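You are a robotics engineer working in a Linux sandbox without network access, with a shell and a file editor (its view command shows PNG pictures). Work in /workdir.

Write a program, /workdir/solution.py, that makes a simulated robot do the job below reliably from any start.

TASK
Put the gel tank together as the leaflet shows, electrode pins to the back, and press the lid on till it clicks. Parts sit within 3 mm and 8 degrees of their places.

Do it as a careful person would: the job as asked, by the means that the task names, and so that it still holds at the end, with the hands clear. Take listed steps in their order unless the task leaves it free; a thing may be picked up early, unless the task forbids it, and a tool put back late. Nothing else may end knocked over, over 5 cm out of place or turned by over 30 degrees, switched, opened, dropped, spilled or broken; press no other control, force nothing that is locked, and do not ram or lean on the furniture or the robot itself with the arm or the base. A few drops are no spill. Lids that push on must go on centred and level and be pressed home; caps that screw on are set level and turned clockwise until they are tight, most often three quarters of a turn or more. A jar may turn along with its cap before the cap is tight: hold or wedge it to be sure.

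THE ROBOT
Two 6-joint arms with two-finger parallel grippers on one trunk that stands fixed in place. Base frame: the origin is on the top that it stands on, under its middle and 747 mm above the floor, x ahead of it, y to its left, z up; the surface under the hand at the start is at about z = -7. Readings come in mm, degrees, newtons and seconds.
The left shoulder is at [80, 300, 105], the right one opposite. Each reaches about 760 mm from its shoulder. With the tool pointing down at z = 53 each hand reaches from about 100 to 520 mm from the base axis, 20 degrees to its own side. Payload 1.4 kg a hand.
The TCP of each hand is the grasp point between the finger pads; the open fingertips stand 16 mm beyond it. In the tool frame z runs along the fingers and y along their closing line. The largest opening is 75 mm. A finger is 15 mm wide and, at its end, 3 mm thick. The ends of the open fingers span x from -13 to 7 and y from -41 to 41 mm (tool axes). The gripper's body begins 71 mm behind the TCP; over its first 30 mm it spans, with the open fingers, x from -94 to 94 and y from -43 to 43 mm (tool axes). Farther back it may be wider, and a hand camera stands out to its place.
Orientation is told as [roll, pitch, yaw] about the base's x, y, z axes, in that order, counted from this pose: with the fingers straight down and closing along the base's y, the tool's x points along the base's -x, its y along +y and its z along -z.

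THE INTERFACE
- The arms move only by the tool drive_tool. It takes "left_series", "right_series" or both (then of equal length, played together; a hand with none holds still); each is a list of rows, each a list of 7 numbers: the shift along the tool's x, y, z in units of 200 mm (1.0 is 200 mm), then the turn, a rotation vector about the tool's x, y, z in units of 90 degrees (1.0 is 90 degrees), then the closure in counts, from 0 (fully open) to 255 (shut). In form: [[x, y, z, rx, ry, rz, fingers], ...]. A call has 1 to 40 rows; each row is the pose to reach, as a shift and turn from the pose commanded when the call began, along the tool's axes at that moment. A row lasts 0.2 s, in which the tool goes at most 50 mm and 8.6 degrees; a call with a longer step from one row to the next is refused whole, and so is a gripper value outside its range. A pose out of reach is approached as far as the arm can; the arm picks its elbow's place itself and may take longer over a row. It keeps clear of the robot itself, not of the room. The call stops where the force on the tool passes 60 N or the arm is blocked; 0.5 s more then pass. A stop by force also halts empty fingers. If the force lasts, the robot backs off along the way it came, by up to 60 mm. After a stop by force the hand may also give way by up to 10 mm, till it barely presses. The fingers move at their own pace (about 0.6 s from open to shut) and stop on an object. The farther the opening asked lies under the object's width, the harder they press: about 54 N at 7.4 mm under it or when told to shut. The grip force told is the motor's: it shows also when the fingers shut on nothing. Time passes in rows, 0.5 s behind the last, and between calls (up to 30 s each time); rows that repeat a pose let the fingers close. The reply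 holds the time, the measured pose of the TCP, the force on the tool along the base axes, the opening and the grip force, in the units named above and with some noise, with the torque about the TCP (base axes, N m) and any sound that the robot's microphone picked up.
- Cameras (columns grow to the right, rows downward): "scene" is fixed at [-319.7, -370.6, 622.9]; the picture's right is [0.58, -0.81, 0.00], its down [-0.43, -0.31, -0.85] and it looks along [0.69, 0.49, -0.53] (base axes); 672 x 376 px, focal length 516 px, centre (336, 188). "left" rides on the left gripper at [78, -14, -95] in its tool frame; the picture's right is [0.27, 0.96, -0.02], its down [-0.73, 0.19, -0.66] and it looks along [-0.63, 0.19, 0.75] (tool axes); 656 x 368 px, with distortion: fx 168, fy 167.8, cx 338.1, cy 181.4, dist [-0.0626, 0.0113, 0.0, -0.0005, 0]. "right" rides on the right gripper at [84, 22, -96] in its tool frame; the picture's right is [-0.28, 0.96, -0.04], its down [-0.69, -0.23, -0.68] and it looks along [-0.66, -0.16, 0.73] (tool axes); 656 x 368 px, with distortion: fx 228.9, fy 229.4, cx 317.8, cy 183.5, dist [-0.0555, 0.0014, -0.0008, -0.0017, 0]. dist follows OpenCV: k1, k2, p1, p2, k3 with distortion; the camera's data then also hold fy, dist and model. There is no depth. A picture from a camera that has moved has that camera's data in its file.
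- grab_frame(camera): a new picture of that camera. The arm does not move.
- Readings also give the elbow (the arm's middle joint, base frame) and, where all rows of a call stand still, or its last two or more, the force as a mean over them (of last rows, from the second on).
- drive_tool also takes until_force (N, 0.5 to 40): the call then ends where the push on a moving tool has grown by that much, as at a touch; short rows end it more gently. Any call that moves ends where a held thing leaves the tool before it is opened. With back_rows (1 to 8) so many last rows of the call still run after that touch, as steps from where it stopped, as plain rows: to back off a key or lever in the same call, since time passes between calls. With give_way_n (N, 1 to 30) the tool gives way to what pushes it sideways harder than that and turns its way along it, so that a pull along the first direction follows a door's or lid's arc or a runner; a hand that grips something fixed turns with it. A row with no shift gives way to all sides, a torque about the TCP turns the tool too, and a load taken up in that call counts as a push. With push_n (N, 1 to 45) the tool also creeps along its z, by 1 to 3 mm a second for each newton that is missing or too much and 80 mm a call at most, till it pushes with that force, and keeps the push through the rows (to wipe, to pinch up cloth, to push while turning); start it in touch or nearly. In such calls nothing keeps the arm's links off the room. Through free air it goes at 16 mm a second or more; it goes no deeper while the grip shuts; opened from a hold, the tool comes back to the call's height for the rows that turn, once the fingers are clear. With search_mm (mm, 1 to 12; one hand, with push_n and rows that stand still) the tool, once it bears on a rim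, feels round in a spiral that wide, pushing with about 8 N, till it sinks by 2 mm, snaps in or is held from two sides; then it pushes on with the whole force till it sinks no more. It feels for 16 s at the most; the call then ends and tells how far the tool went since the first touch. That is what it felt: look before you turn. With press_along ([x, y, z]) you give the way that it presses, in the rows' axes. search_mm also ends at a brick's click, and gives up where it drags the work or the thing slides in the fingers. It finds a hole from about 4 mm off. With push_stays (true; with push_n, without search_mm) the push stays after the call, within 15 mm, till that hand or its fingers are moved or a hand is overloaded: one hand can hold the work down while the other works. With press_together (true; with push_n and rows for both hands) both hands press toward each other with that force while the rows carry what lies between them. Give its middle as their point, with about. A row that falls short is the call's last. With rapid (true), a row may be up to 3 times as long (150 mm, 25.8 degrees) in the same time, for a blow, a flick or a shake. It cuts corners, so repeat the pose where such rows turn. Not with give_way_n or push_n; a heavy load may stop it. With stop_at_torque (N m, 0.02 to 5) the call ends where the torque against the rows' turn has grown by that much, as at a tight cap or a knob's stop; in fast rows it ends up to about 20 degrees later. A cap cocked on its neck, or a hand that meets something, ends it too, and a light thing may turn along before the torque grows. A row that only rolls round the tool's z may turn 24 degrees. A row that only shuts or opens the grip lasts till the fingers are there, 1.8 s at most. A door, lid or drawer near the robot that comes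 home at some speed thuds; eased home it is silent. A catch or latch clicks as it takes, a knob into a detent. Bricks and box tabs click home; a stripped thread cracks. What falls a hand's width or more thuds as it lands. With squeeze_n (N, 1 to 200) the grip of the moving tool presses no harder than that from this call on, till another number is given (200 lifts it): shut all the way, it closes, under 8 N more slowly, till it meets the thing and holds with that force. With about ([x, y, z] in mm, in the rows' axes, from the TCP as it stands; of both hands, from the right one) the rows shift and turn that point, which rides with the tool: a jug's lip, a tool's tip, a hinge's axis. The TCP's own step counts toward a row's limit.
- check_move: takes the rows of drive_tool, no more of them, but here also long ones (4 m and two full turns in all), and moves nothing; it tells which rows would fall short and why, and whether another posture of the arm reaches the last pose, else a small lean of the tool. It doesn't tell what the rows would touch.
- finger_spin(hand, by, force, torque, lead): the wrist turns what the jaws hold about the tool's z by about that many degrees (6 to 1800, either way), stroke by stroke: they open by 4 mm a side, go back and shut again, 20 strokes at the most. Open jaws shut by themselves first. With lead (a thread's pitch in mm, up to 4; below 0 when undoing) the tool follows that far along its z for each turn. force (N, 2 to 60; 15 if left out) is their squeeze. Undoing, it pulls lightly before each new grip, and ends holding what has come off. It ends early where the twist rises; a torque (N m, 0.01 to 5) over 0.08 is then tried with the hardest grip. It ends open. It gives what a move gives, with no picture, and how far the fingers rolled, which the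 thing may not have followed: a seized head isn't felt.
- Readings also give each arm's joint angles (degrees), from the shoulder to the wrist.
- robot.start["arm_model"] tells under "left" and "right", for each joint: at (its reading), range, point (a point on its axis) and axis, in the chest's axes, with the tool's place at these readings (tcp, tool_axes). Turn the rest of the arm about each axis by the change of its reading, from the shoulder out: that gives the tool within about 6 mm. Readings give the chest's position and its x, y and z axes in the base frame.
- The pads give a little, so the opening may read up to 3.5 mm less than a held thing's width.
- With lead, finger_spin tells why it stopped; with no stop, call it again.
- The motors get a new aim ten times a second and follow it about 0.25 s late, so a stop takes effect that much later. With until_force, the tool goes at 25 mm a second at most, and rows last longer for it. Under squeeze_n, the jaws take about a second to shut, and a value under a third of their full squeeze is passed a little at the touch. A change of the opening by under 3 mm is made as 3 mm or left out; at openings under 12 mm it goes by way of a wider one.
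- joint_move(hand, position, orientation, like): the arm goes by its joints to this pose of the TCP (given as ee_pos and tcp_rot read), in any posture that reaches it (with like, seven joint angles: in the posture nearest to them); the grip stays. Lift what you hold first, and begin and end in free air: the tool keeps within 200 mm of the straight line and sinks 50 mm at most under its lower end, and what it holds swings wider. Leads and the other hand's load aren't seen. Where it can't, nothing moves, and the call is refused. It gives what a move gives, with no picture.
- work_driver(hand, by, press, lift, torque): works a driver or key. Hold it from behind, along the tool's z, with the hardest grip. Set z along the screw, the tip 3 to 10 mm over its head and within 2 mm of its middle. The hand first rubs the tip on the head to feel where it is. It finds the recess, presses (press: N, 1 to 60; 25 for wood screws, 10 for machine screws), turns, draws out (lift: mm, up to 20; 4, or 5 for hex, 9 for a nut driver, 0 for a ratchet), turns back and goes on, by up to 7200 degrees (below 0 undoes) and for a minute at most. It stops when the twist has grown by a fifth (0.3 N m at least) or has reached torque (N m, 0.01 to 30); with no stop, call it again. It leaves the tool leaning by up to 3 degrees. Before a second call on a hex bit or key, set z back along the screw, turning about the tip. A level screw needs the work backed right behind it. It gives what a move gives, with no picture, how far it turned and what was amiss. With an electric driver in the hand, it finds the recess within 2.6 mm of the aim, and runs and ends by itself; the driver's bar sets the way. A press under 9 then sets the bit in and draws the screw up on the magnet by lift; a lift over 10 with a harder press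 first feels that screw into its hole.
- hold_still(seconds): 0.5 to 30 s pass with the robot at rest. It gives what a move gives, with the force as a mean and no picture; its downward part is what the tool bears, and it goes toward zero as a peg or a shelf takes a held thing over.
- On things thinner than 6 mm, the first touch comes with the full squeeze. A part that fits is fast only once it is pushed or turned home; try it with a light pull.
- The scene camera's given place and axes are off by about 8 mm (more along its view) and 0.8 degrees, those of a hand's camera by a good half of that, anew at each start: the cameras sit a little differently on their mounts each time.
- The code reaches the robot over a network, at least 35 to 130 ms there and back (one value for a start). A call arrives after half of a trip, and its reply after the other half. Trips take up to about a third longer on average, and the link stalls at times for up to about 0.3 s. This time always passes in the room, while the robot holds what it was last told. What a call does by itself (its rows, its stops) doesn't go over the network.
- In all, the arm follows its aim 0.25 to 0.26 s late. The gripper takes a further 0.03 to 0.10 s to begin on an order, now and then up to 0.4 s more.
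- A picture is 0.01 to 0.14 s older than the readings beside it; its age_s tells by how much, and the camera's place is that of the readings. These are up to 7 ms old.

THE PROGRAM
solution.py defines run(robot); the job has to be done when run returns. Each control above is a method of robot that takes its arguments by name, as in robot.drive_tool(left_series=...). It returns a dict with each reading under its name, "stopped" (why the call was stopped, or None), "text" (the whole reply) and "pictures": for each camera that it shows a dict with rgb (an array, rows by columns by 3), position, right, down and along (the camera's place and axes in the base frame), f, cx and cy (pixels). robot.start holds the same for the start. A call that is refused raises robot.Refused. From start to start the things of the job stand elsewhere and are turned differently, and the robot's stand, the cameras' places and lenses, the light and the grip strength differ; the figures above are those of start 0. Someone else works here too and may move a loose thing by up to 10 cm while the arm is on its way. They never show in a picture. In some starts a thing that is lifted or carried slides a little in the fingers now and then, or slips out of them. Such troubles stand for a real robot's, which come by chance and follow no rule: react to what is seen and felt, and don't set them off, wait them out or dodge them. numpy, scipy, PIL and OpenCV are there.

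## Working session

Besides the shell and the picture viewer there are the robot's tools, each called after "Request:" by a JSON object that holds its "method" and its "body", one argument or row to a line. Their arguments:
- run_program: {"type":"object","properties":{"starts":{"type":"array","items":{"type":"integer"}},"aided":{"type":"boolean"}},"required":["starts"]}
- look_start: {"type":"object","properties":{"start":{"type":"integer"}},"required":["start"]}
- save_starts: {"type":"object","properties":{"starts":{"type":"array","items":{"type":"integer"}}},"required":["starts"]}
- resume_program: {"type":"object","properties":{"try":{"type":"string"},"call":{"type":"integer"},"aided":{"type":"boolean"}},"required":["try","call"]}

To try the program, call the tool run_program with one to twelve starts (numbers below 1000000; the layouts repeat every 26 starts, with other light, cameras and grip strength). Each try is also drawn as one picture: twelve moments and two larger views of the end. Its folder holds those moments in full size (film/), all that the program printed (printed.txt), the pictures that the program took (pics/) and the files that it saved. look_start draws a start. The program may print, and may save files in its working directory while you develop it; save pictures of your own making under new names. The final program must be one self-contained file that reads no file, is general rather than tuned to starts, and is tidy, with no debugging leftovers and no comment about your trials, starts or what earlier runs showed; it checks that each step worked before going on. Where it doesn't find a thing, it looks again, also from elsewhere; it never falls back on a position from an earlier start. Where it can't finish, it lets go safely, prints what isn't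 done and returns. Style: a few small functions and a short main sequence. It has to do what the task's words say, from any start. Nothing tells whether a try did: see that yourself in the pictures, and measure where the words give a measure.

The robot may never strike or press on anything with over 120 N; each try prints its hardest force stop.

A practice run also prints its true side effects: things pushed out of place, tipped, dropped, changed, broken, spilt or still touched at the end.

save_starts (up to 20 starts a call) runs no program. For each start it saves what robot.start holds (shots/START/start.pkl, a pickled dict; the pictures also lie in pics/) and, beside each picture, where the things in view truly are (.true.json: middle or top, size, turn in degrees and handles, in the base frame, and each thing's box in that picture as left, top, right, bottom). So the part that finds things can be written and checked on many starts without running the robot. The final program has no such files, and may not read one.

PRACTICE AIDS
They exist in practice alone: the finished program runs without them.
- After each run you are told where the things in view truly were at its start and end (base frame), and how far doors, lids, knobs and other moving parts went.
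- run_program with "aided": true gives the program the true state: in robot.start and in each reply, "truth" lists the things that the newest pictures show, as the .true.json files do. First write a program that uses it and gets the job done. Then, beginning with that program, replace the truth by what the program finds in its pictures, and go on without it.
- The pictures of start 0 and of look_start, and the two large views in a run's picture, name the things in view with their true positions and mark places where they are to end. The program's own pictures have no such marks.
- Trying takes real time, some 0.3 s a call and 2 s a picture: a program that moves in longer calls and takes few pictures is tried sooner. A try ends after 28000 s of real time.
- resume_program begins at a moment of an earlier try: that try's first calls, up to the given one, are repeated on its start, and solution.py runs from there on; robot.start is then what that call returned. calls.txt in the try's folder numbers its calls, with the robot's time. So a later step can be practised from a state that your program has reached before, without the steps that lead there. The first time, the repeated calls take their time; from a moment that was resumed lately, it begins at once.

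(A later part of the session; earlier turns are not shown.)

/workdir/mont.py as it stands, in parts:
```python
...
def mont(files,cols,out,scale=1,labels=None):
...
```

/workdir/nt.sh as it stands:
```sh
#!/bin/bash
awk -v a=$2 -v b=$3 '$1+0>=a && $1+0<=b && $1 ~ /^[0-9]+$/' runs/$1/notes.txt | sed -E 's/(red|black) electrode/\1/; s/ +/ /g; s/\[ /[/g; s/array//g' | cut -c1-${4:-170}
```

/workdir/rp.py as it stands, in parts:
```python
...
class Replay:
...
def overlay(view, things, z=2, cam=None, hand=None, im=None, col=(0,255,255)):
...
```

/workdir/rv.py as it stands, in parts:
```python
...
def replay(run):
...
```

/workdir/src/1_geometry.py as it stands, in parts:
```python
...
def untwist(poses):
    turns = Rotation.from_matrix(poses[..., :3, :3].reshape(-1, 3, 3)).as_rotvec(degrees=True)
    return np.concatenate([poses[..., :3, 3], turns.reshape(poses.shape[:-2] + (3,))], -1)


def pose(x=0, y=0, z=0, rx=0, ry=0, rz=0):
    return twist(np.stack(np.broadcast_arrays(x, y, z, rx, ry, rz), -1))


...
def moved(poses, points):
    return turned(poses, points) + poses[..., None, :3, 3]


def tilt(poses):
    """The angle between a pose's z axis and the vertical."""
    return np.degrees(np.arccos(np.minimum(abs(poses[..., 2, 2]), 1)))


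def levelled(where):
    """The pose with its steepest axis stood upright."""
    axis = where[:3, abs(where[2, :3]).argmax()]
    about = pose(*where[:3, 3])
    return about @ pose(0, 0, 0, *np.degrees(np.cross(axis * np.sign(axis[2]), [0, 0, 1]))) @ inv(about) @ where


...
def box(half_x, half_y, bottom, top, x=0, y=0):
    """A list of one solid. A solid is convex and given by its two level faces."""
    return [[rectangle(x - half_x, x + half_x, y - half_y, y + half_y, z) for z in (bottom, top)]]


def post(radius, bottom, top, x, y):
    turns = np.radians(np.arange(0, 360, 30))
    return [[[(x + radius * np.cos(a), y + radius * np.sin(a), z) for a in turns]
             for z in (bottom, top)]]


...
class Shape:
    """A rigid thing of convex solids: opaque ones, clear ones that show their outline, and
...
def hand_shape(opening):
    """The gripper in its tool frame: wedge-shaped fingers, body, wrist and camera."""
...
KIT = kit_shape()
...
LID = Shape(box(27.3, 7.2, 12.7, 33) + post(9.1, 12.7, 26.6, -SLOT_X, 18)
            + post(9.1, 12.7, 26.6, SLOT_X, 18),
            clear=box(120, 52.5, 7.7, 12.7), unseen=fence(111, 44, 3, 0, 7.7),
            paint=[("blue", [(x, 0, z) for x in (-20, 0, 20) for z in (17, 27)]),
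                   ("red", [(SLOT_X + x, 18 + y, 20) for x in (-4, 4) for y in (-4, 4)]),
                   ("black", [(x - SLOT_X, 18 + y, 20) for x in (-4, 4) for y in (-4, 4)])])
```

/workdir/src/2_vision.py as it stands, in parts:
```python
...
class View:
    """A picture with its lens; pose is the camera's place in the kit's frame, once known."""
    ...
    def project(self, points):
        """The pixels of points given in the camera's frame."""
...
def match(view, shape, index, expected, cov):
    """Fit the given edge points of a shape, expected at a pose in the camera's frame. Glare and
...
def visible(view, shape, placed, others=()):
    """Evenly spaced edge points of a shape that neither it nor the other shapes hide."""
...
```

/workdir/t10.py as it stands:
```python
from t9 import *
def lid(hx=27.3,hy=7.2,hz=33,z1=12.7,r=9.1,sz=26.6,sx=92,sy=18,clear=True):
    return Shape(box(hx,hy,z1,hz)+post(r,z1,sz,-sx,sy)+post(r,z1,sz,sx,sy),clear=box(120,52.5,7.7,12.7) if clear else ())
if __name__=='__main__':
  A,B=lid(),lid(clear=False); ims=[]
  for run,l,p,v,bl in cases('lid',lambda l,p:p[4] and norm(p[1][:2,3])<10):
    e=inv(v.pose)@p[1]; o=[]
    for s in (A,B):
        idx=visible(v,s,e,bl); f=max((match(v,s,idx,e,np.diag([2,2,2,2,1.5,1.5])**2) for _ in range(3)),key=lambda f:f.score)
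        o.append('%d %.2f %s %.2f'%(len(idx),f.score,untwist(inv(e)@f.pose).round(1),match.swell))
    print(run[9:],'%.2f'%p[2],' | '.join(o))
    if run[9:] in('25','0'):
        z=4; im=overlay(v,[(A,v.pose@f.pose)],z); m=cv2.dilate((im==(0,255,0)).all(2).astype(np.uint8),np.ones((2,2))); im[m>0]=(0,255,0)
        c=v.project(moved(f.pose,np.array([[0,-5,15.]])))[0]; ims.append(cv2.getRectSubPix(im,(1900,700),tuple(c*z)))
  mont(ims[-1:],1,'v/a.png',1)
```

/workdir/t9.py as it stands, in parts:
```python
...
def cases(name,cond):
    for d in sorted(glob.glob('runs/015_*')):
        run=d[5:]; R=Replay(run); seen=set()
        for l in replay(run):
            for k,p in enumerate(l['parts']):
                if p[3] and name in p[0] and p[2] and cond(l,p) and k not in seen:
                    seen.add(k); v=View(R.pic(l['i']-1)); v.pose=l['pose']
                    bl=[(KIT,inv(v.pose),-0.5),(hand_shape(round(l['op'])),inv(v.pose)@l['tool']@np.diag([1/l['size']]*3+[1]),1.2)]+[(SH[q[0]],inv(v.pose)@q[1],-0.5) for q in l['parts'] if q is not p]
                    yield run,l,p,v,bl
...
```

View /workdir/runs/015_start25/film.png

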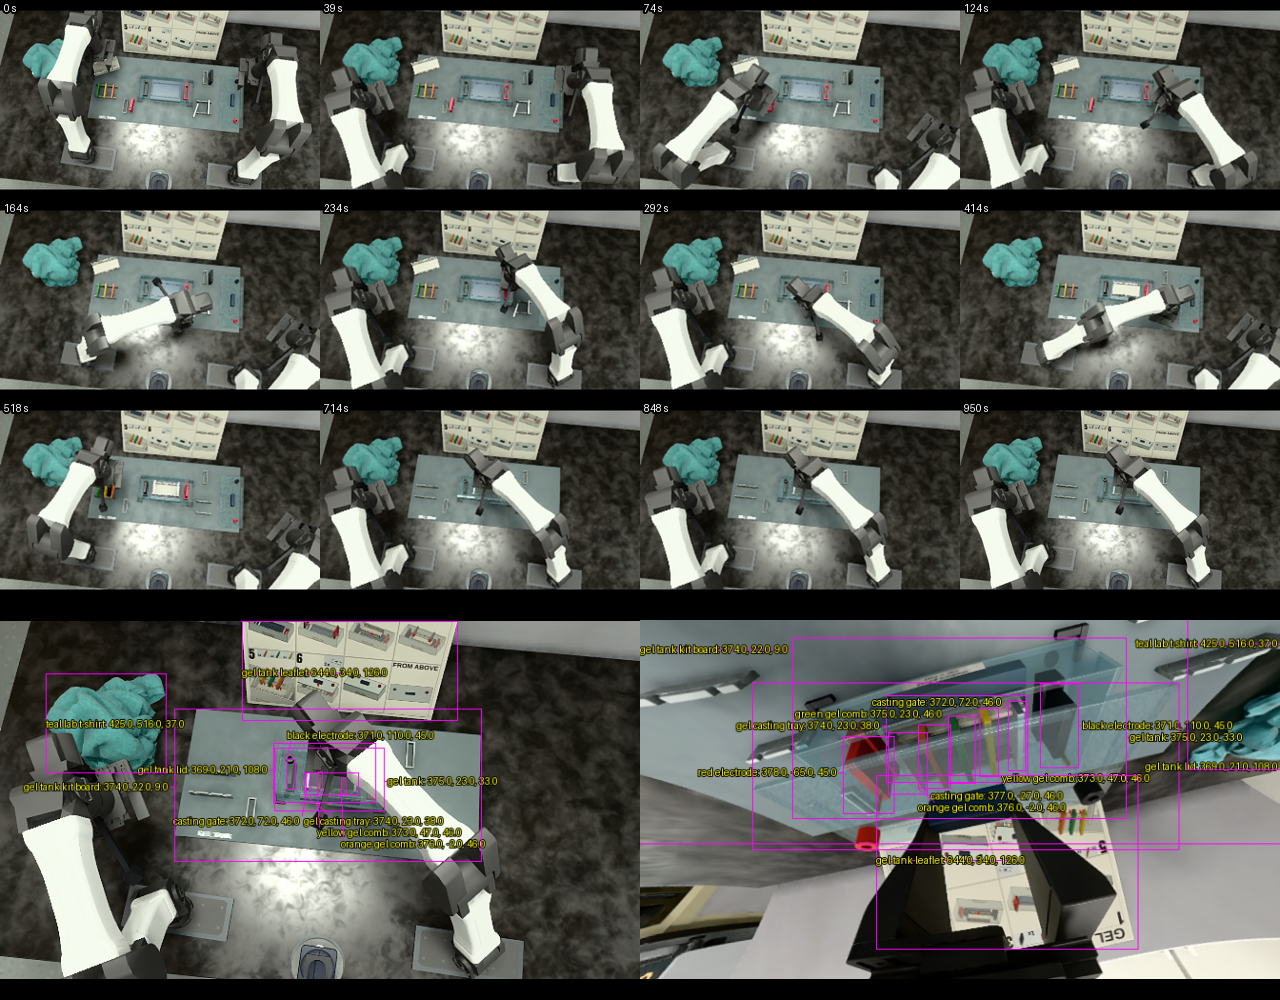

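```bash
cd /workdir && cat > t11.py <<'EOF'
from t9 import *
out=[]
for d in sorted(glob.glob('runs/015_*')):
    run=d[5:]; R=Replay(run)
    L=[l for l in replay(run) if any(p[3] and p[0]=='lid' for p in l['parts'])]
    if not L: continue
    print(run, 'f', round(R.pic(L[0]['i']-1)['f']), 'size %.3f'%L[0]['size'])
    for l in L[:16]:
        p=[p for p in l['parts'] if p[0]=='lid'][0]
        print('  ',l['i'],int(p[4]),'%.2f'%(p[2] or 0),untwist(p[1]).round(1),'cam',l['pose'][:3,3].round(0), 'op',round(l['op']))
EOF
python3 t11.py | head -120
```

```text
015_start0 f 229 size 0.967
   418 0 0.72 [332.8  16.   -1.9  -0.8   0.5 126.3] cam [248. -18. 221.] op 75
   422 0 0.67 [333.1  15.9  -1.9  -0.8   0.4 126.3] cam [242. -17. 168.] op 71
   425 0 0.64 [333.8  16.   -2.1  -0.6   0.3 126.3] cam [242. -17. 135.] op 71
   427 1 0.65 [334.5  15.4  -2.2  -0.1   0.1 126.4] cam [242. -17. 134.] op 54
   430 1 0.66 [336.   12.6  92.2  -1.2   0.9 126.4] cam [243. -17. 228.] op 54
   432 1 0.60 [ 270.  -109.1   94.3   -0.4   -0.5  -90.5] cam [ 363. -137.  231.] op 54
   434 1 0.58 [ 269.  -112.1   28.3   -0.1   -0.1  -90.2] cam [ 362. -141.  164.] op 54
   436 1 0.60 [ 269.4 -112.    21.7   -0.2   -0.4  -89.8] cam [ 363. -140.  158.] op 54
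   438 1 0.60 [ 270.6 -110.7   21.7   -0.2   -0.4  -90.1] cam [ 364. -139.  158.] op 54
   440 1 0.61 [ 269.8 -110.8   21.4   -0.3   -0.4  -89.8] cam [ 363. -139.  158.] op 54
   449 0 0.72 [ 273.2 -114.    -2.6   -0.2   -0.6  -89.8] cam [ 366. -139.  218.] op 75
   452 0 0.74 [ 273.7 -114.1   -2.5   -0.3   -0.3  -90.1] cam [ 178. -134.  196.] op 74
   456 0 0.68 [ 274.5 -114.2   -2.3   -0.2   -0.4  -90.2] cam [ 179. -132.  142.] op 70
   459 0 0.58 [ 275.1 -114.4   -2.5   -0.4   -0.1  -90.2] cam [ 181. -132.  108.] op 70
   461 1 0.66 [ 275.3 -115.    -3.1   -0.4   -0.2  -89.7] cam [ 181. -130.  109.] op 54
   464 1 0.64 [ 275.5 -115.4   93.7   -0.5   -0.4  -89.6] cam [ 181. -130.  205.] op 54
015_start11 f 175 size 0.925
   367 0 0.78 [380.7  59.4  -3.4   2.    3.3  61.8] cam [474. -19. 198.] op 75
   371 0 0.73 [380.4  59.4  -3.6   1.8   3.2  61.8] cam [471. -16. 142.] op 69
   374 0 0.65 [380.5  59.3  -3.8   2.    3.5  62. ] cam [470. -16. 109.] op 69
   376 1 0.64 [378.2  58.7  -4.2   1.5   2.9  61.9] cam [470. -16. 109.] op 52
   379 1 0.66 [378.   56.7  99.2   0.8   3.4  61.8] cam [470. -17. 213.] op 52
   381 1 0.60 [ 1.9 -1.6 96.5 -0.5  0.   0.3] cam [ -24. -112.  214.] op 52
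   383 1 0.66 [ 0.7 -1.4 89.9 -0.6  0.1  0.2] cam [ -25. -112.  208.] op 52
   385 1 0.64 [ 0.5 -0.7 85.2 -0.4 -0.2 -0.1] cam [ -26. -111.  203.] op 52
   387 1 0.65 [ 0.4 -0.6 84.3 -0.5 -0.5 -0. ] cam [ -27. -111.  202.] op 52
   389 1 0.67 [ 1.2  0.6 87.  -0.1 -0.4 -0. ] cam [ -26. -111.  204.] op 52
   398 0 0.60 [ 0.2 -0.7 62.8  0.7  0.3  0.1] cam [ -25. -112.  210.] op 75
   400 0 0.61 [ 0.  -1.1 62.7  0.6  0.1  0.1] cam [ -22. -120.  188.] op 75
   404 0 0.71 [ 0.  -1.1 62.7  0.4  0.1  0. ] cam [ -24. -122.  200.] op 69
   407 0 0.58 [-0.1 -1.1 62.7  0.7  0.   0. ] cam [ -24. -122.  166.] op 69
   425 0 0.61 [-0.1 -1.1 62.4  0.6 -0.   0.1] cam [ -23. -123.  191.] op 64
015_start12 f 180 size 0.992
   379 0 0.72 [348.5  -7.7  -3.4   5.9   4.4  98.6] cam [275.   4. 202.] op 75
   383 0 0.66 [348.8  -7.5  -3.4   5.5   4.1  98.7] cam [275.   5. 151.] op 75
   386 0 0.62 [349.   -7.3  -3.4   5.5   4.   98.8] cam [275.   5. 118.] op 75
   388 1 0.62 [349.3  -7.3  -3.5   5.3   3.8  98.8] cam [274.   5. 116.] op 56
   391 1 0.65 [351.3  -5.1  96.1   4.5   4.8  98.4] cam [277.  10. 216.] op 56
   393 1 0.66 [ 268.8 -110.5   94.7   -0.7    0.3 -105.5] cam [ 344. -157.  206.] op 56
   395 1 0.60 [ 272.6 -112.2   25.5    5.2   -6.3 -105.9] cam [ 345. -158.  137.] op 56
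   397 1 0.59 [ 268.9 -112.1   20.6   -0.8   -0.3 -105.1] cam [ 356. -158.  121.] op 56
   399 1 0.60 [ 268.6 -112.1   20.5   -1.    -0.3 -105.1] cam [ 356. -158.  121.] op 56
   401 1 0.60 [ 268.2 -112.3   20.8   -0.9   -0.3 -104.8] cam [ 355. -158.  121.] op 56
   410 0 0.75 [ 270.6 -110.8   -1.1    0.5    0.  -104.9] cam [ 357. -157.  183.] op 74
   412 0 0.69 [ 271.  -110.6   -0.7    0.1    0.  -104.8] cam [188. -65. 191.] op 74
   416 0 0.65 [ 271.3 -110.4   -0.7   -0.3    0.2 -104.8] cam [191. -63. 138.] op 74
   419 0 0.62 [ 272.1 -110.4   -1.    -0.6    0.2 -105. ] cam [192. -64. 106.] op 74
   421 1 0.65 [ 272.9 -110.2   -1.2   -0.8   -0.  -105.1] cam [193. -64. 106.] op 56
   424 1 0.67 [ 273.2 -108.6   93.6   -1.1    0.2 -105. ] cam [193. -62. 201.] op 56
015_start16 f 223 size 0.929
   368 0 0.71 [288.7  10.1  -0.6  -0.5  -0.1 -93.2] cam [197.  29. 214.] op 75
   372 0 0.65 [289.2  10.3  -0.8  -0.5   0.  -93.2] cam [197.  29. 162.] op 69
   375 0 0.57 [289.6  10.5  -1.   -0.5   0.1 -93.2] cam [198.  28. 129.] op 69
   377 1 0.60 [289.8  10.7  -1.2  -0.6   0.1 -93.1] cam [198.  28. 129.] op 51
   380 1 0.67 [289.3  10.6  95.4  -1.2  -0.7 -93.3] cam [197.  30. 225.] op 51
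   382 1 0.57 [ 0.1  1.  99.1  0.1 -0.3 -0.5] cam [-12. -93. 228.] op 51
   384 1 0.55 [ 0.1  0.4 89.9 -0.2 -0.4 -0.3] cam [-12. -93. 219.] op 51
   386 1 0.54 [-0.3 -0.2 86.1 -0.3 -0.4 -0. ] cam [-12. -93. 216.] op 51
   395 0 0.59 [-0.  -0.3 62.4 -0.3 -0.   0.2] cam [-12. -92. 223.] op 75
   397 0 0.61 [-0.  -0.7 62.5  0.  -0.1  0. ] cam [-12. -98. 204.] op 75
   401 0 0.61 [-0.  -0.6 62.6  0.  -0.1  0. ] cam [ -15. -100.  216.] op 69
   404 0 0.65 [-0.1 -1.  62.3 -0.  -0.1  0. ] cam [ -14. -101.  183.] op 69
   412 0 0.58 [ 0.  -0.9 62.2 -0.1 -0.2  0.1] cam [ -13. -102.  210.] op 64
015_start17 f 238 size 0.943
   433 0 0.62 [314.8  -2.3  -0.6  -0.3   0.1  85.2] cam [404. -35. 192.] op 75
   437 0 0.53 [315.   -2.2  -0.5  -0.2   0.2  85.3] cam [402. -31. 139.] op 70
   440 0 0.60 [314.9  -2.4  -0.6   0.    0.1  85. ] cam [402. -32. 106.] op 70
   442 1 0.62 [314.7  -3.3  -0.7   0.1  -0.   84.9] cam [402. -31. 105.] op 52
   445 1 0.59 [315.6  -4.5  92.4  -1.1   0.9  84.9] cam [403. -29. 199.] op 52
   447 1 0.60 [ 3.2 -0.1 96.1 -0.9 -0.3 -0.1] cam [-17. -89. 203.] op 52
   449 1 0.60 [ 2.6 -0.3 84.  -1.3 -0.7 -0.1] cam [-18. -88. 191.] op 52
   451 1 0.62 [ 0.9 -1.4 84.9 -0.6 -0.6  0.1] cam [-20. -91. 191.] op 52
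   453 1 0.64 [ 1.3 -0.7 85.4 -0.5 -0.3  0.1] cam [-19. -90. 192.] op 52
   455 1 0.64 [ 1.6 -0.8 85.6 -0.4 -0.5  0.1] cam [-19. -90. 191.] op 52
   464 0 0.59 [ 0.1 -0.9 62.5  0.1 -0.1  0. ] cam [-19. -91. 199.] op 75
   466 0 0.71 [ 0.1 -0.9 62.4 -0.  -0.1 -0. ] cam [-19. -95. 181.] op 75
   470 0 0.59 [-0.  -0.8 62.5  0.  -0.1 -0.1] cam [-20. -97. 195.] op 70
   473 0 0.62 [ 0.  -1.1 62.3 -0.  -0.2 -0.1] cam [-21. -96. 164.] op 70
   493 0 0.54 [-0.1 -0.9 62.2 -0.1 -0.2  0.1] cam [-21. -97. 189.] op 64
015_start2 f 186 size 0.971
   360 0 0.76 [381.4  47.6  -4.8  -2.4   2.6 -40.2] cam [315.  -1. 212.] op 75
   364 0 0.70 [381.3  47.8  -4.6  -2.4   2.6 -40.3] cam [314.  -2. 154.] op 71
   367 0 0.66 [381.3  47.8  -4.4  -2.4   2.8 -40.2] cam [314.  -3. 122.] op 71
   369 1 0.67 [381.6  47.4  -4.4  -2.3   2.6 -40.3] cam [314.  -3. 121.] op 54
   372 1 0.70 [381.5  47.9 103.3  -2.3   2.4 -40.1] cam [314.  -2. 229.] op 54
   374 1 0.58 [ 2.7 -0.5 97.4 -0.7 -0.2 -0. ] cam [-21. -88. 219.] op 54
   376 1 0.54 [ 1.  -1.1 91.6 -0.5 -0.1  0.1] cam [-22. -88. 213.] op 54
   378 1 0.58 [-0.1 -1.  87.  -0.7 -0.4  0.1] cam [-24. -89. 208.] op 54
   380 1 0.55 [ 0.6  0.7 88.   0.2 -0.3 -0.1] cam [-23. -88. 208.] op 54
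   382 1 0.58 [-0.1 -0.7 86.6 -0.6 -0.3  0.1] cam [-23. -89. 207.] op 54
   391 0 0.54 [-0.3 -1.2 62.9 -2.2  0.5  0.2] cam [-23. -89. 213.] op 75
   393 0 0.56 [-0.2 -1.  63.  -1.4  0.4  0.1] cam [-21. -85. 209.] op 75
   397 0 0.54 [-0.1 -0.8 63.  -1.2  0.3  0.1] cam [-21. -82. 222.] op 71
   400 0 0.56 [-0.2 -0.8 63.  -0.9  0.3  0.2] cam [-21. -83. 187.] op 71
   416 0 0.50 [-0.2 -0.8 62.7 -0.9  0.3  0.1] cam [-20. -85. 212.] op 64
015_start23 f 198 size 1.002
   382 0 0.65 [288.6   7.9  -0.9  -0.5   0.4 -90.4] cam [177.  21. 181.] op 75
   386 0 0.56 [289.1   8.3  -1.1  -0.9   0.8 -90.6] cam [176.  21. 127.] op 75
   389 0 0.51 [289.5   8.5  -1.1  -1.1   1.1 -90.6] cam [177.  21.  94.] op 75
   391 1 0.57 [286.1   7.4   0.1  -4.    3.9 -90.6] cam [177.  21.  94.] op 55
   394 1 0.61 [286.2   6.8 101.9  -3.1   5.4 -90.6] cam [178.  18. 197.] op 55
   396 1 0.62 [ 2.9 -2.8 96.8 -0.6 -0.5 -0.4] cam [ -11. -119.  182.] op 55
   398 1 0.61 [ 1.7 -1.2 90.4 -0.7 -0.4 -0.4] cam [ -12. -117.  176.] op 55
   400 1 0.63 [ 1.3 -3.7 82.7 -0.7 -0.7  0.3] cam [ -12. -120.  168.] op 55
   402 1 0.61 [ 2.1 -3.8 84.  -0.8 -0.5  0.1] cam [ -11. -119.  170.] op 55
   404 1 0.62 [ 2.4 -2.6 83.4 -0.9 -0.7 -0.1] cam [ -11. -118.  169.] op 55
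   413 0 0.63 [ 0.  -1.4 62.2 -0.4 -0.  -0. ] cam [ -11. -119.  178.] op 73
   416 0 0.61 [ 0.  -0.9 62.4  0.3 -0.   0. ] cam [   6. -109.  175.] op 75
   420 0 0.65 [ 0.1 -0.8 62.3  0.3  0.   0. ] cam [  12. -110.  187.] op 75
   423 0 0.52 [ 0.1 -1.1 62.1  0.3  0.1  0.1] cam [  11. -110.  152.] op 75
   431 0 0.62 [ 0.1 -0.9 62.1  0.6  0.1  0.1] cam [   9. -112.  178.] op 64
015_start25 f 190 size 0.952
   384 0 0.70 [302.1 -14.8  -0.8  -0.8   0.5 -90.3] cam [192.  -2. 176.] op 75
   388 0 0.61 [302.7 -14.4  -1.1  -1.    0.7 -90.4] cam [191.  -0. 123.] op 70
   391 0 0.57 [303.1 -14.2  -1.1  -1.1   0.9 -90.4] cam [191.   0.  92.] op 70
   393 1 0.58 [303.8 -14.5  -1.5  -1.    0.8 -90.4] cam [191.   0.  91.] op 53
   396 1 0.61 [303.7 -15.1  91.8  -1.7  -0.5 -90.4] cam [190.   2. 184.] op 53
   398 1 0.58 [ 3.7 -3.4 90.3 -1.5 -1.2 -0.6] cam [ -13. -115.  184.] op 53
   400 1 0.59 [ 2.8 -2.4 80.6 -1.5 -1.2 -0.4] cam [ -13. -114.  174.] op 53
```

```bash
cd /workdir && cat > t12.py <<'EOF'
from t10 import *
def get(run,i):
    l=[l for l in replay(run) if l['i']==i][0]; v=View(Replay(run).pic(i-1)); v.pose=l['pose']; return l,v
if __name__=='__main__':
  ims=[]
  for run,i,w in [('015_start23',423,pose(z=63)),('015_start25',388,None)]:
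    l,v=get(run,i); z=4
    if w is None: w=levelled([p for p in l['parts'] if p[0]=='lid'][0][1]); w[2,3]=0
    c=v.project(moved(inv(v.pose)@w,np.array([[0,-12,12.]])))[0]
    im=overlay(v,[(LID,w)],z); m=cv2.dilate((im==(0,255,0)).all(2).astype(np.uint8),np.ones((2,2))); im[m>0]=(0,255,0)
    ims.append(cv2.getRectSubPix(im,(1950,760),tuple(c*z)))
  mont(ims,1,'v/a.png',1)
EOF
python3 t12.py
```

```text
(no output)
```

View /workdir/v/a.png

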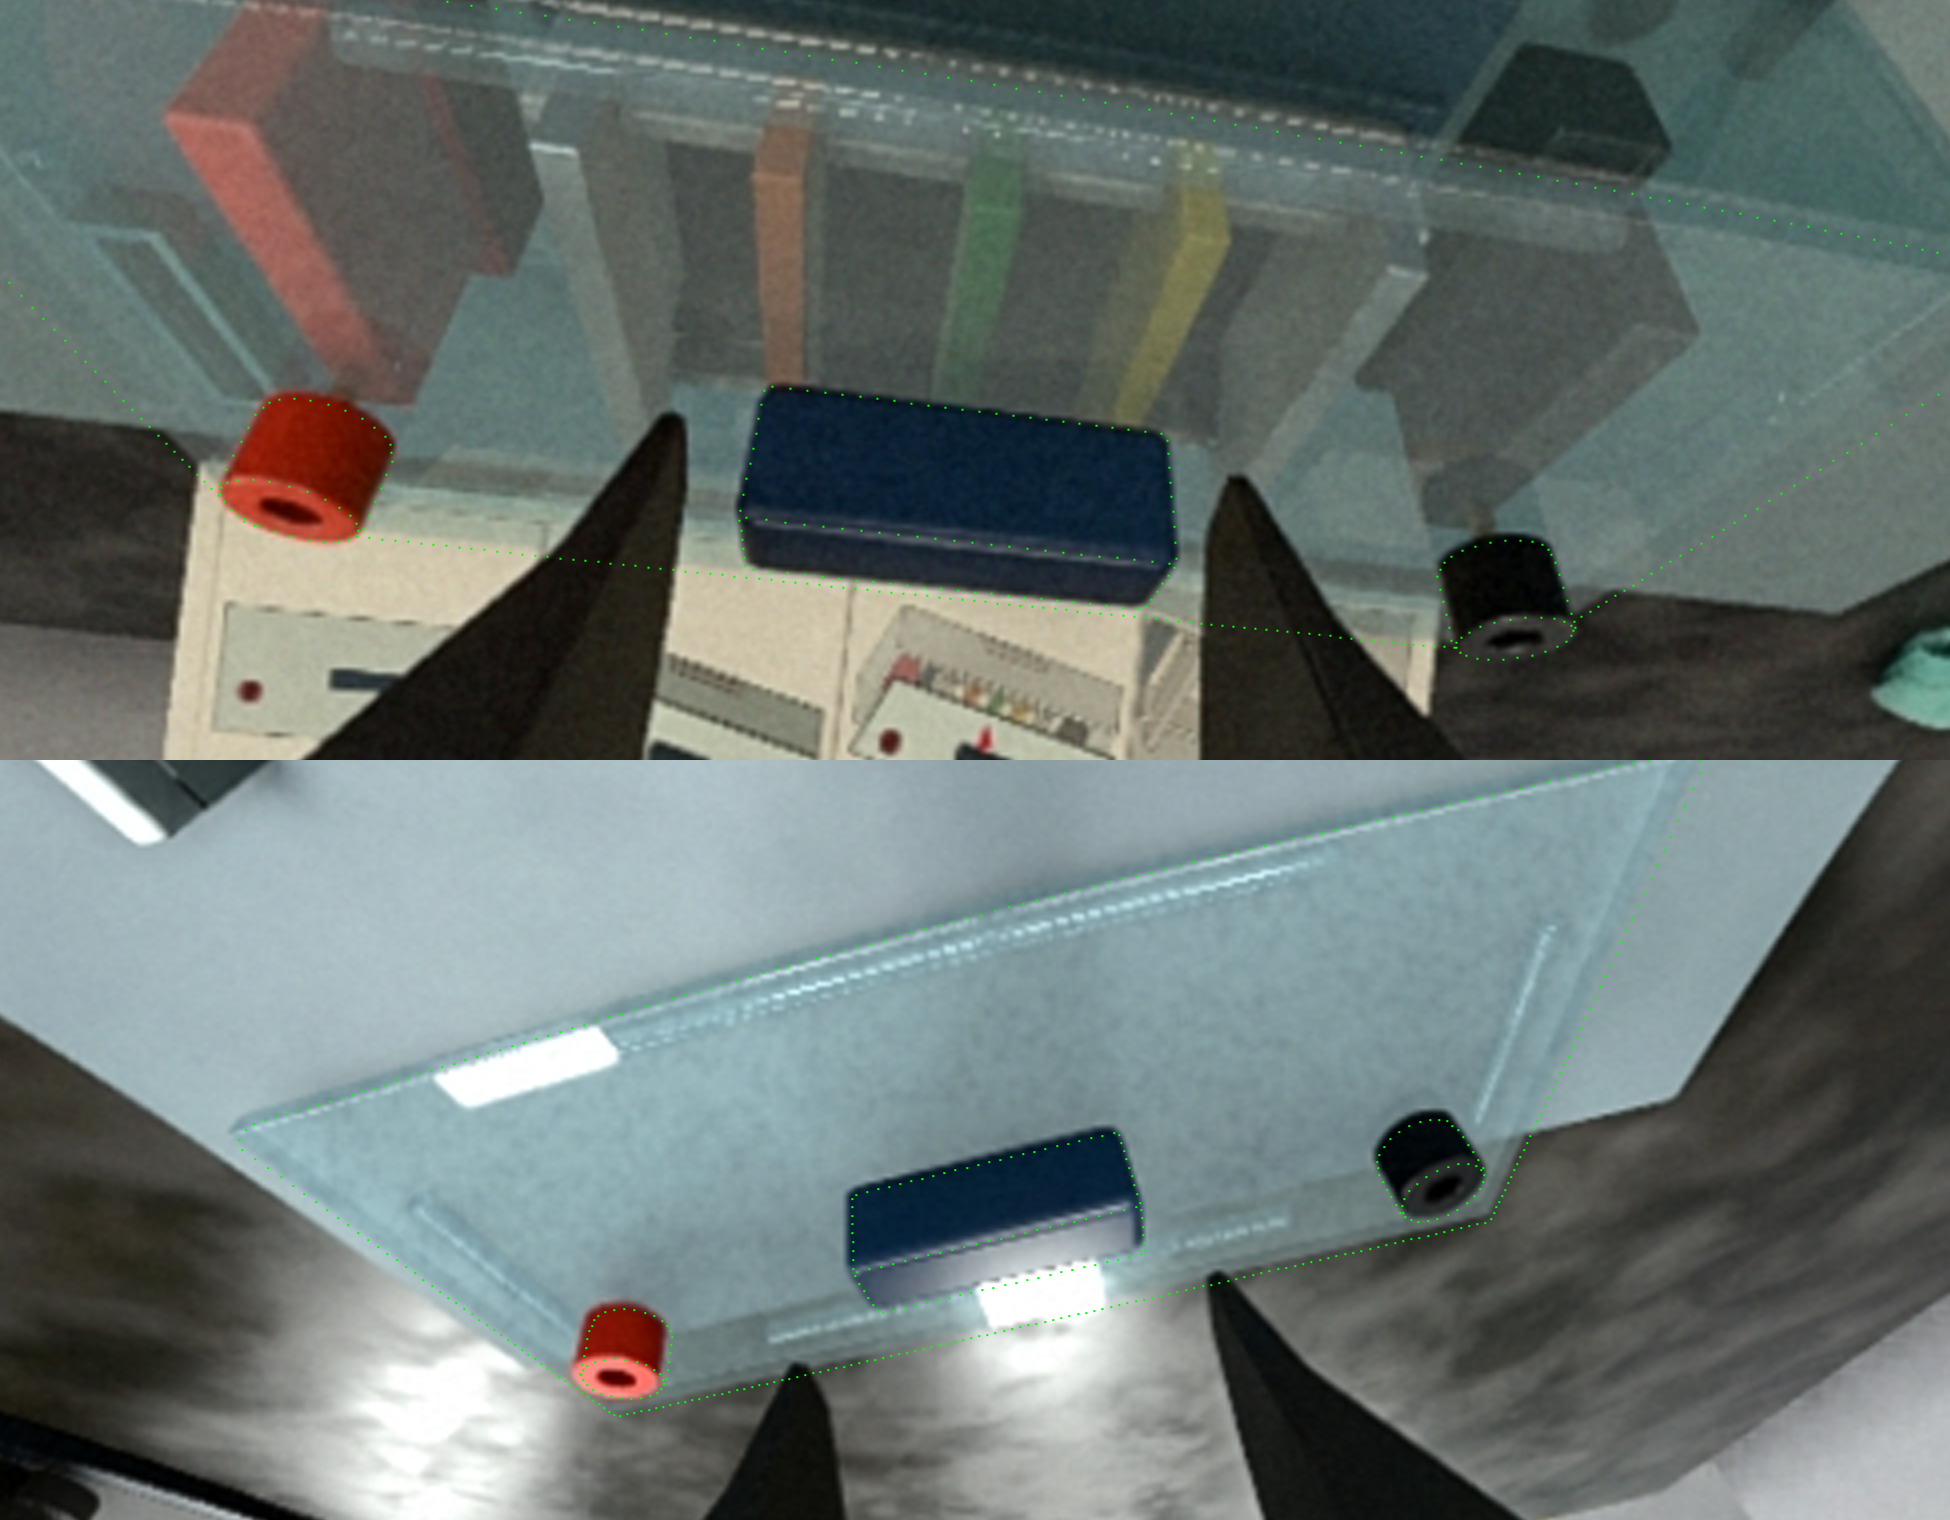

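```bash
cd /workdir && cat > t13.py <<'EOF'
from t12 import *
def allcases(name,cond):
    for d in sorted(glob.glob('runs/015_*')):
        run=d[5:]; R=Replay(run)
        for l in replay(run):
            for k,p in enumerate(l['parts']):
                if p[3] and name in p[0] and p[2] and cond(l,p):
                    v=View(R.pic(l['i']-1)); v.pose=l['pose']
                    bl=[(KIT,inv(v.pose),-0.5),(hand_shape(round(l['op'])),inv(v.pose)@l['tool']@np.diag([1/l['size']]*3+[1]),1.2)]
                    yield run,l,p,v,bl
C=list(allcases('lid',lambda l,p:not p[4] and norm(p[1][:2,3])<5))
D=list(allcases('lid',lambda l,p:not p[4] and abs(p[1][2,3])<1.4 and tilt(p[1])<1.6))
print(len(C),len(D))
def test(s,tag):
    o=[]
    for run,l,p,v,bl in C:
        e=inv(v.pose)@pose(z=63); idx=visible(v,s,e,bl); f=match(v,s,idx,e,np.diag([1.5,1.5,1.5,2,1,1])**2)
        o.append([*untwist(inv(e)@f.pose),f.score,len(idx)])
    o=np.array(o); print(tag,'seat',o.mean(0),o.std(0)[:6])
    o=[]
    for run,l,p,v,bl in D:
        w=levelled(p[1]); w[2,3]=0
        e=inv(v.pose)@w; idx=visible(v,s,e,bl); f=match(v,s,idx,e,np.diag([1.5,1.5,1.5,2,1,1])**2)
        o.append([*untwist(inv(e)@f.pose),f.score,len(idx)])
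    o=np.array(o); print(tag,'flat',o.mean(0),o.std(0)[:6])
if __name__=='__main__':
  test(lid(),'full'); test(lid(clear=False),'opaq')
  for z0 in (5,6.5,9): test(Shape(box(27.3,7.2,12.7,33)+post(9.1,12.7,26.6,-92,18)+post(9.1,12.7,26.6,92,18),clear=box(120,52.5,z0,12.7)),f'z0={z0}')
EOF
time python3 t13.py
```

```text
44 17
full seat [  0.1    0.02  -0.69   1.    -0.17  -0.09   0.65 394.23] [0.4  1.27 0.61 3.45 0.23 0.16]
full flat [ -0.07  -0.02  -1.04  -0.62  -0.15  -0.01   0.64 379.06] [0.24 0.88 0.44 1.24 0.22 0.08]
opaq seat [  0.04   0.07  -0.54   1.07  -0.12  -0.09   0.81 158.55] [0.26 0.44 0.55 0.87 0.18 0.16]
opaq flat [  0.12  -0.79   0.04   0.46  -0.27  -0.15   0.84 153.24] [0.31 0.87 0.35 0.97 0.2  0.13]
z0=5 seat [  0.14   0.46  -0.94   0.68  -0.14  -0.03   0.66 395.43] [0.33 1.47 0.8  3.46 0.26 0.14]
z0=5 flat [ -0.18   0.47  -1.51  -0.41  -0.08   0.05   0.6  379.94] [0.67 0.98 0.9  0.72 0.33 0.14]
z0=6.5 seat [  0.12   0.25  -0.83   1.01  -0.19  -0.07   0.66 394.5 ] [0.44 1.2  0.76 3.31 0.29 0.17]
z0=6.5 flat [  0.2    0.23  -1.32  -0.6   -0.15  -0.01   0.62 379.  ] [0.85 1.19 0.82 1.31 0.24 0.09]
z0=9 seat [  0.1    0.23  -0.71   0.88  -0.19  -0.12   0.64 393.41] [0.44 1.28 0.74 3.42 0.28 0.17]
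z0=9 flat [ -0.01  -0.12  -0.97  -0.26  -0.14  -0.04   0.67 378.59] [0.3  0.29 0.29 0.59 0.18 0.11]
real	0m10.667s
user	0m10.438s
sys	0m0.512s
```

```bash
cd /workdir && cat > t14.py <<'EOF'
from t13 import *
def ev(s):
    o=[];q=[]
    for run,l,p,v,bl in C:
        e=inv(v.pose)@pose(z=62.5); idx=visible(v,s,e,bl); f=match(v,s,idx,e,np.diag([1.5,1.5,1.5,2,1,1])**2)
        o.append([*untwist(inv(e)@f.pose)[1:4],f.score,match.swell])
    for run,l,p,v,bl in D:
        w=levelled(p[1]); w[2,3]=0
        e=inv(v.pose)@w; idx=visible(v,s,e,bl); f=match(v,s,idx,e,np.diag([1.5,1.5,1.5,2,1,1])**2)
        q.append([*untwist(inv(e)@f.pose)[1:4],f.score,match.swell])
    return np.mean(o,0),np.std(o,0)[:3],np.mean(q,0),np.std(q,0)[:3]
np.set_printoptions(precision=3)
base=dict(hx=27.3,hy=7.2,hz=33,z1=12.7,r=9.1,sz=26.6,sx=92,sy=18)
print('base',*ev(lid(clear=False,**base)))
for k in base:
    for d in (-.4,.4):
        print(k,d,*ev(lid(clear=False,**dict(base,**{k:base[k]+d}))))
EOF
time python3 t14.py
```

```text
44 17
base [ 0.103 -0.066  1.089  0.813  0.11 ] [0.446 0.572 0.871] [-0.787  0.035  0.456  0.837  0.2  ] [0.874 0.347 0.971]
hx -0.4 [ 0.035 -0.028  1.072  0.784  0.144] [0.502 0.574 0.985] [-0.822  0.064  0.42   0.818  0.231] [0.894 0.322 0.913]
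hx 0.4 [ 0.217 -0.17   1.145  0.808  0.063] [0.45  0.523 0.911] [-0.704 -0.045  0.523  0.831  0.15 ] [0.86  0.379 0.993]
hy -0.4 [-0.134  0.013  0.646  0.795  0.227] [0.637 0.626 1.346] [-0.718 -0.032  0.834  0.809  0.307] [0.882 0.327 0.952]
hy 0.4 [ 0.094 -0.044  1.009  0.793 -0.024] [0.415 0.506 0.802] [-0.889  0.117  0.074  0.83   0.075] [0.86  0.37  0.873]
hz -0.4 [-0.075  0.087  0.512  0.811  0.163] [0.459 0.552 0.893] [-0.938  0.17  -0.011  0.836  0.239] [0.92  0.325 0.996]
hz 0.4 [ 0.292 -0.231  1.69   0.809  0.058] [0.427 0.523 0.852] [-0.631 -0.099  0.934  0.838  0.161] [0.833 0.38  0.986]
z1 -0.4 [0.125 0.046 1.112 0.806 0.039] [0.504 0.541 1.117] [-0.707  0.127  0.617  0.835  0.131] [0.831 0.343 0.973]
z1 0.4 [ 0.027 -0.162  0.971  0.809  0.181] [0.434 0.528 0.872] [-0.855 -0.06   0.305  0.832  0.273] [0.908 0.363 0.98 ]
r -0.4 [ 0.177 -0.187  1.195  0.797  0.229] [0.424 0.508 0.898] [-0.759 -0.058  0.438  0.832  0.327] [0.868 0.453 1.047]
r 0.4 [-0.004  0.05   0.964  0.784  0.005] [0.491 0.549 0.893] [-0.819  0.132  0.47   0.801  0.08 ] [0.903 0.32  0.91 ]
sz -0.4 [0.215 0.068 1.55  0.809 0.128] [0.428 0.517 0.865] [-0.692  0.183  0.785  0.833  0.229] [0.844 0.381 0.965]
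sz 0.4 [-0.028 -0.18   0.62   0.807  0.082] [0.466 0.551 0.897] [-0.86  -0.12   0.144  0.833  0.167] [0.898 0.326 0.998]
sx -0.4 [-0.285  0.357  1.142  0.811  0.062] [0.443 0.53  0.86 ] [-1.131  0.535  0.462  0.836  0.151] [1.01  0.452 0.947]
sx 0.4 [ 0.491 -0.492  1.075  0.813  0.155] [0.448 0.544 0.864] [-0.425 -0.479  0.469  0.839  0.249] [0.783 0.308 0.984]
sy -0.4 [ 0.532 -0.201  1.626  0.823  0.134] [0.436 0.563 0.874] [-0.412 -0.06   0.865  0.841  0.229] [0.806 0.334 1.006]
sy 0.4 [-0.357  0.086  0.525  0.791  0.083] [0.476 0.515 0.9  ] [-1.153  0.12   0.06   0.82   0.172] [0.947 0.394 0.953]
real	0m13.176s
user	0m12.938s
sys	0m0.424s
```

```bash
cd /workdir && cat lg.py; ./nt.sh 015_start19 300 380 150 | head -70
```

```text
import sys
from rp import *
def rd(r,n):
    ro,p,y=r[n+'_tcp_rot']; return pose(*r[n+'_ee_pos'],rz=y)@pose(ry=p)@pose(rx=ro)@pose(ry=180)
def track(run):
    R=Replay(run); C={n:rd(R.start,n) for n in('left','right')}; out=[]
    for i,(nm,kw,r) in enumerate(R.log):
        if nm!='drive_tool': continue
        n='left' if 'left_series' in kw else 'right'; rows=np.array(kw[n+'_series'])
        C[n]=C[n]@twist(rows[-1,:6]*[200,200,200,90,90,90]); M=rd(r,n)
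        out.append((i+1,n,len(rows),C[n].copy(),M,r,kw))
        if 'commanded pose is now the measured' in (r['stopped'] or ''): C[n]=M
    return out
if __name__=='__main__':
    for i,n,k,C,M,r,kw in track(sys.argv[1]):
        if int(sys.argv[2])<=i<=int(sys.argv[3]):
            print(i,n[0],k,'t%.0f'%r['clock'],M[:3,3].round(1),'err',(M-C)[:3,3].round(1),untwist(M@inv(C))[3:].round(1),'F',r[n+'_wrist_force'],'op',r[n+'_opening'],(r['stopped'] or '')[:110],[k for k in kw if 'series' not in k] or '')
300 sight k0.68 comb sc 0.76 at [0.2 0.7 58.2 0.1 0.0 0.4] op 4.8 F [3.2 -4.0 2.2] hand [1.5 -0.4 2.4 0.8 -1.1 -0.5]
302 sight k0.67 comb sc 0.76 at [0.9 -1.1 56.4 0.1 -0.1 0.3] op 4.8 F [-4.6 6.3 -2.8] hand [1.8 -0.5 1.9 0.8 -1.1 -0.5]
304 sight k0.67 comb sc 0.78 at [-0.2 -0.9 54.6 -0.2 0.2 0.2] op 4.8 F [-1.1 1.8 -1.4] hand [2.0 -0.6 1.7 0.9 -1.1 -0.5]
306 sight k0.69 comb sc 0.79 at [-0.3 0.3 57.5 0.1 -0.1 0.4] op 4.8 F [-1.9 2.6 -1.9] hand [2.1 -0.6 1.7 0.9 -1.0 -0.5]
307 down 15 comb sc 0.79 at [-1.1 -0.8 13.5 -0.1 0.2 -0.0] op 4.8 F [-1.1 2.7 -0.9] hand [2.1 -0.6 1.7 0.9 -1.0 -0.5]
308 down 7 comb sc 0.79 at [-0.4 -0.2 6.3 -0.1 -0.1 -0.1] op 4.8 F [-0.8 1.4 0.0] hand [2.1 -0.6 1.7 0.9 -1.0 -0.5]
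309 down -1 comb sc 0.79 at [0.7 0.9 4.6 0.3 -0.6 -0.1] op 4.8 F [1.7 -3.0 2.7] hand [2.1 -0.6 1.7 0.9 -1.0 -0.5]
310 sight k0.63 comb sc 0.56 at [1.6 0.6 36.5 0.5 -0.5 0.2] op 4.8 F [1.7 -3.0 2.7] hand [2.2 -0.7 1.2 0.8 -1.3 -0.5]
311 down -1 comb sc 0.56 at [0.9 0.9 5.0 0.4 -0.5 -0.2] op 4.8 F [-2.5 1.9 0.5] hand [2.2 -0.7 1.2 0.8 -1.3 -0.5]
311 TROUBLE the comb did not go in comb sc 0.56 at [1.3 1.2 36.5 0.4 -0.5 0.2] op 4.8 F [-2.5 1.9 0.5] hand [2.2 -0.7 1.2 0.8 -1.3 -0.5]
317 sight k0.69 comb sc 0.74 at [1.3 1.1 94.8 1.9 -2.7 0.1] op 4.8 F [2.1 -2.5 0.3] hand [2.2 -0.7 1.1 0.8 -1.3 -0.5]
319 sight k0.61 comb sc 0.71 at [0.2 -0.3 61.8 0.2 -0.3 0.1] op 4.8 F [0.9 -1.0 1.5] hand [2.3 -0.7 1.0 0.8 -1.3 -0.5]
321 sight k0.68 comb sc 0.74 at [-0.1 0.5 54.8 -0.1 0.1 0.2] op 4.8 F [-0.2 -0.7 -0.6] hand [2.4 -0.8 0.9 0.8 -1.4 -0.5]
322 down 15 comb sc 0.74 at [-0.1 -0.1 16.5 -0.1 -0.1 0.1] op 4.8 F [0.4 0.0 0.1] hand [2.4 -0.8 0.9 0.8 -1.4 -0.5]
323 down 7 comb sc 0.74 at [-0.3 -0.6 6.4 0.0 0.0 -0.1] op 4.8 F [-0.9 1.8 -1.2] hand [2.4 -0.8 0.9 0.8 -1.4 -0.5]
324 down -1 comb sc 0.74 at [0.5 -0.0 5.3 0.4 -0.6 -0.3] op 4.8 F [2.3 -2.0 2.9] hand [2.4 -0.8 0.9 0.8 -1.4 -0.5]
325 sight k0.64 comb sc 0.57 at [1.0 0.4 37.0 0.4 -0.6 0.1] op 4.8 F [2.3 -2.0 2.9] hand [2.5 -0.8 0.7 0.8 -1.4 -0.5]
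326 down -1 comb sc 0.57 at [1.0 0.8 4.7 0.5 -0.7 -0.2] op 4.8 F [-5.2 6.8 -1.0] hand [2.5 -0.8 0.7 0.8 -1.4 -0.5]
326 TROUBLE the comb did not go in comb sc 0.57 at [1.5 1.1 36.2 0.5 -0.7 0.2] op 4.8 F [-5.2 6.8 -1.0] hand [2.5 -0.8 0.7 0.8 -1.4 -0.5]
332 sight k0.69 comb sc 0.73 at [1.4 0.4 94.9 1.8 -2.7 -0.0] op 4.8 F [-1.2 1.2 -2.7] hand [2.6 -0.8 0.6 0.8 -1.4 -0.5]
334 sight k0.62 comb sc 0.72 at [0.3 -0.8 63.0 0.2 -0.3 0.2] op 4.8 F [5.1 -5.3 1.9] hand [2.6 -0.9 0.6 0.8 -1.4 -0.5]
336 sight k0.66 comb sc 0.73 at [-0.1 0.4 56.9 -0.1 -0.0 0.3] op 4.8 F [0.0 -1.4 0.5] hand [2.6 -0.9 0.5 0.8 -1.4 -0.5]
337 down 15 comb sc 0.73 at [-0.7 0.1 15.1 -0.1 0.1 -0.0] op 4.8 F [-1.4 1.7 -1.0] hand [2.6 -0.9 0.5 0.8 -1.4 -0.5]
338 down 7 comb sc 0.73 at [1.0 0.8 13.9 0.6 -0.6 -0.2] op 4.8 F [-1.0 0.8 1.1] hand [2.6 -0.9 0.5 0.8 -1.4 -0.5]
339 sight k0.65 comb sc 0.7 at [1.4 1.2 45.8 0.6 -0.6 0.2] op 4.8 F [-1.0 0.8 1.1] hand [2.7 -0.9 0.4 0.8 -1.4 -0.5]
340 down 7 comb sc 0.7 at [1.8 2.4 13.9 0.8 -1.0 -0.1] op 4.8 F [-2.1 2.6 -0.3] hand [2.7 -0.9 0.4 0.8 -1.4 -0.5]
340 TROUBLE the comb did not go in comb sc 0.7 at [2.3 2.7 45.4 0.8 -1.0 0.2] op 4.8 F [-2.1 2.6 -0.3] hand [2.7 -0.9 0.4 0.8 -1.4 -0.5]
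346 sight k0.69 comb sc 0.71 at [1.1 1.3 96.1 2.2 -3.0 0.1] op 4.8 F [3.1 -4.7 1.8] hand [2.7 -0.9 0.3 0.8 -1.5 -0.5]
348 sight k0.65 comb sc 0.7 at [1.0 0.5 62.7 0.3 -0.2 0.1] op 4.8 F [1.4 -1.9 1.2] hand [2.7 -0.9 0.4 0.8 -1.4 -0.6]
350 sight k0.66 comb sc 0.73 at [0.2 -0.1 56.2 -0.1 -0.0 0.2] op 4.8 F [1.1 -0.2 0.7] hand [2.7 -0.9 0.3 0.8 -1.4 -0.6]
351 down 15 comb sc 0.73 at [-0.6 0.6 15.8 0.1 0.1 0.0] op 4.8 F [1.0 -0.1 0.0] hand [2.7 -0.9 0.3 0.8 -1.4 -0.6]
352 down 7 comb sc 0.73 at [0.2 1.3 13.9 0.6 -0.5 -0.1] op 4.8 F [-4.2 5.1 -0.9] hand [2.7 -0.9 0.3 0.8 -1.4 -0.6]
353 sight k0.64 comb sc 0.65 at [0.9 1.8 45.9 0.7 -0.5 0.2] op 4.8 F [-4.2 5.1 -0.9] hand [2.7 -0.9 0.3 0.8 -1.4 -0.6]
354 down 7 comb sc 0.65 at [2.7 2.8 14.3 0.9 -1.1 -0.1] op 4.8 F [2.5 -2.3 5.6] hand [2.7 -0.9 0.3 0.8 -1.4 -0.6]
354 TROUBLE the comb did not go in comb sc 0.65 at [3.1 3.1 45.8 0.9 -1.1 0.3] op 4.8 F [2.5 -2.3 5.6] hand [2.7 -0.9 0.3 0.8 -1.4 -0.6]
360 sight k0.67 comb sc 0.71 at [1.6 2.1 95.8 2.0 -2.9 0.1] op 4.8 F [1.4 -1.1 -0.8] hand [2.7 -0.9 0.2 0.8 -1.4 -0.6]
362 sight k0.63 comb sc 0.75 at [-0.4 0.5 60.5 0.2 -0.2 0.2] op 4.8 F [-5.0 7.3 -3.6] hand [2.7 -0.9 0.3 0.8 -1.5 -0.6]
364 sight k0.68 comb sc 0.78 at [0.7 -0.3 56.5 -0.2 -0.0 0.2] op 4.8 F [-0.9 0.3 -0.2] hand [2.7 -0.9 0.3 0.8 -1.4 -0.6]
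365 down 15 comb sc 0.78 at [-0.2 0.4 15.0 -0.1 -0.0 0.1] op 4.8 F [0.5 -1.4 1.6] hand [2.7 -0.9 0.3 0.8 -1.4 -0.6]
366 down 7 comb sc 0.78 at [-0.1 -0.2 6.6 0.0 -0.0 0.0] op 4.8 F [0.6 -0.8 -0.4] hand [2.7 -0.9 0.3 0.8 -1.4 -0.6]
367 down -1 comb sc 0.78 at [0.6 -0.1 5.7 0.3 -0.6 -0.2] op 4.8 F [-0.5 1.0 1.4] hand [2.7 -0.9 0.3 0.8 -1.4 -0.6]
368 sight k0.63 comb sc 0.58 at [1.1 0.3 37.6 0.3 -0.5 0.2] op 4.8 F [-0.5 1.0 1.4] hand [2.8 -0.9 0.2 0.8 -1.4 -0.6]
369 down -1 comb sc 0.58 at [1.3 0.4 5.7 0.5 -0.7 -0.1] op 4.8 F [-3.1 4.1 0.7] hand [2.8 -0.9 0.2 0.8 -1.4 -0.6]
369 TROUBLE the comb did not go in comb sc 0.58 at [1.7 0.6 37.2 0.5 -0.7 0.2] op 4.8 F [-3.1 4.1 0.7] hand [2.8 -0.9 0.2 0.8 -1.4 -0.6]
375 sight k0.68 comb sc 0.74 at [1.5 0.4 96.4 1.9 -2.7 0.1] op 4.8 F [1.9 -2.6 1.4] hand [2.7 -0.9 0.2 0.8 -1.4 -0.6]
377 sight k0.66 comb sc 0.74 at [0.0 -1.0 59.7 0.0 -0.1 0.1] op 4.8 F [2.2 -4.6 2.6] hand [2.7 -0.9 0.2 0.8 -1.4 -0.6]
379 sight k0.63 comb sc 0.72 at [0.0 0.9 58.1 0.1 -0.1 0.6] op 4.8 F [-2.7 4.0 -1.3] hand [2.7 -0.9 0.3 0.8 -1.4 -0.6]
```

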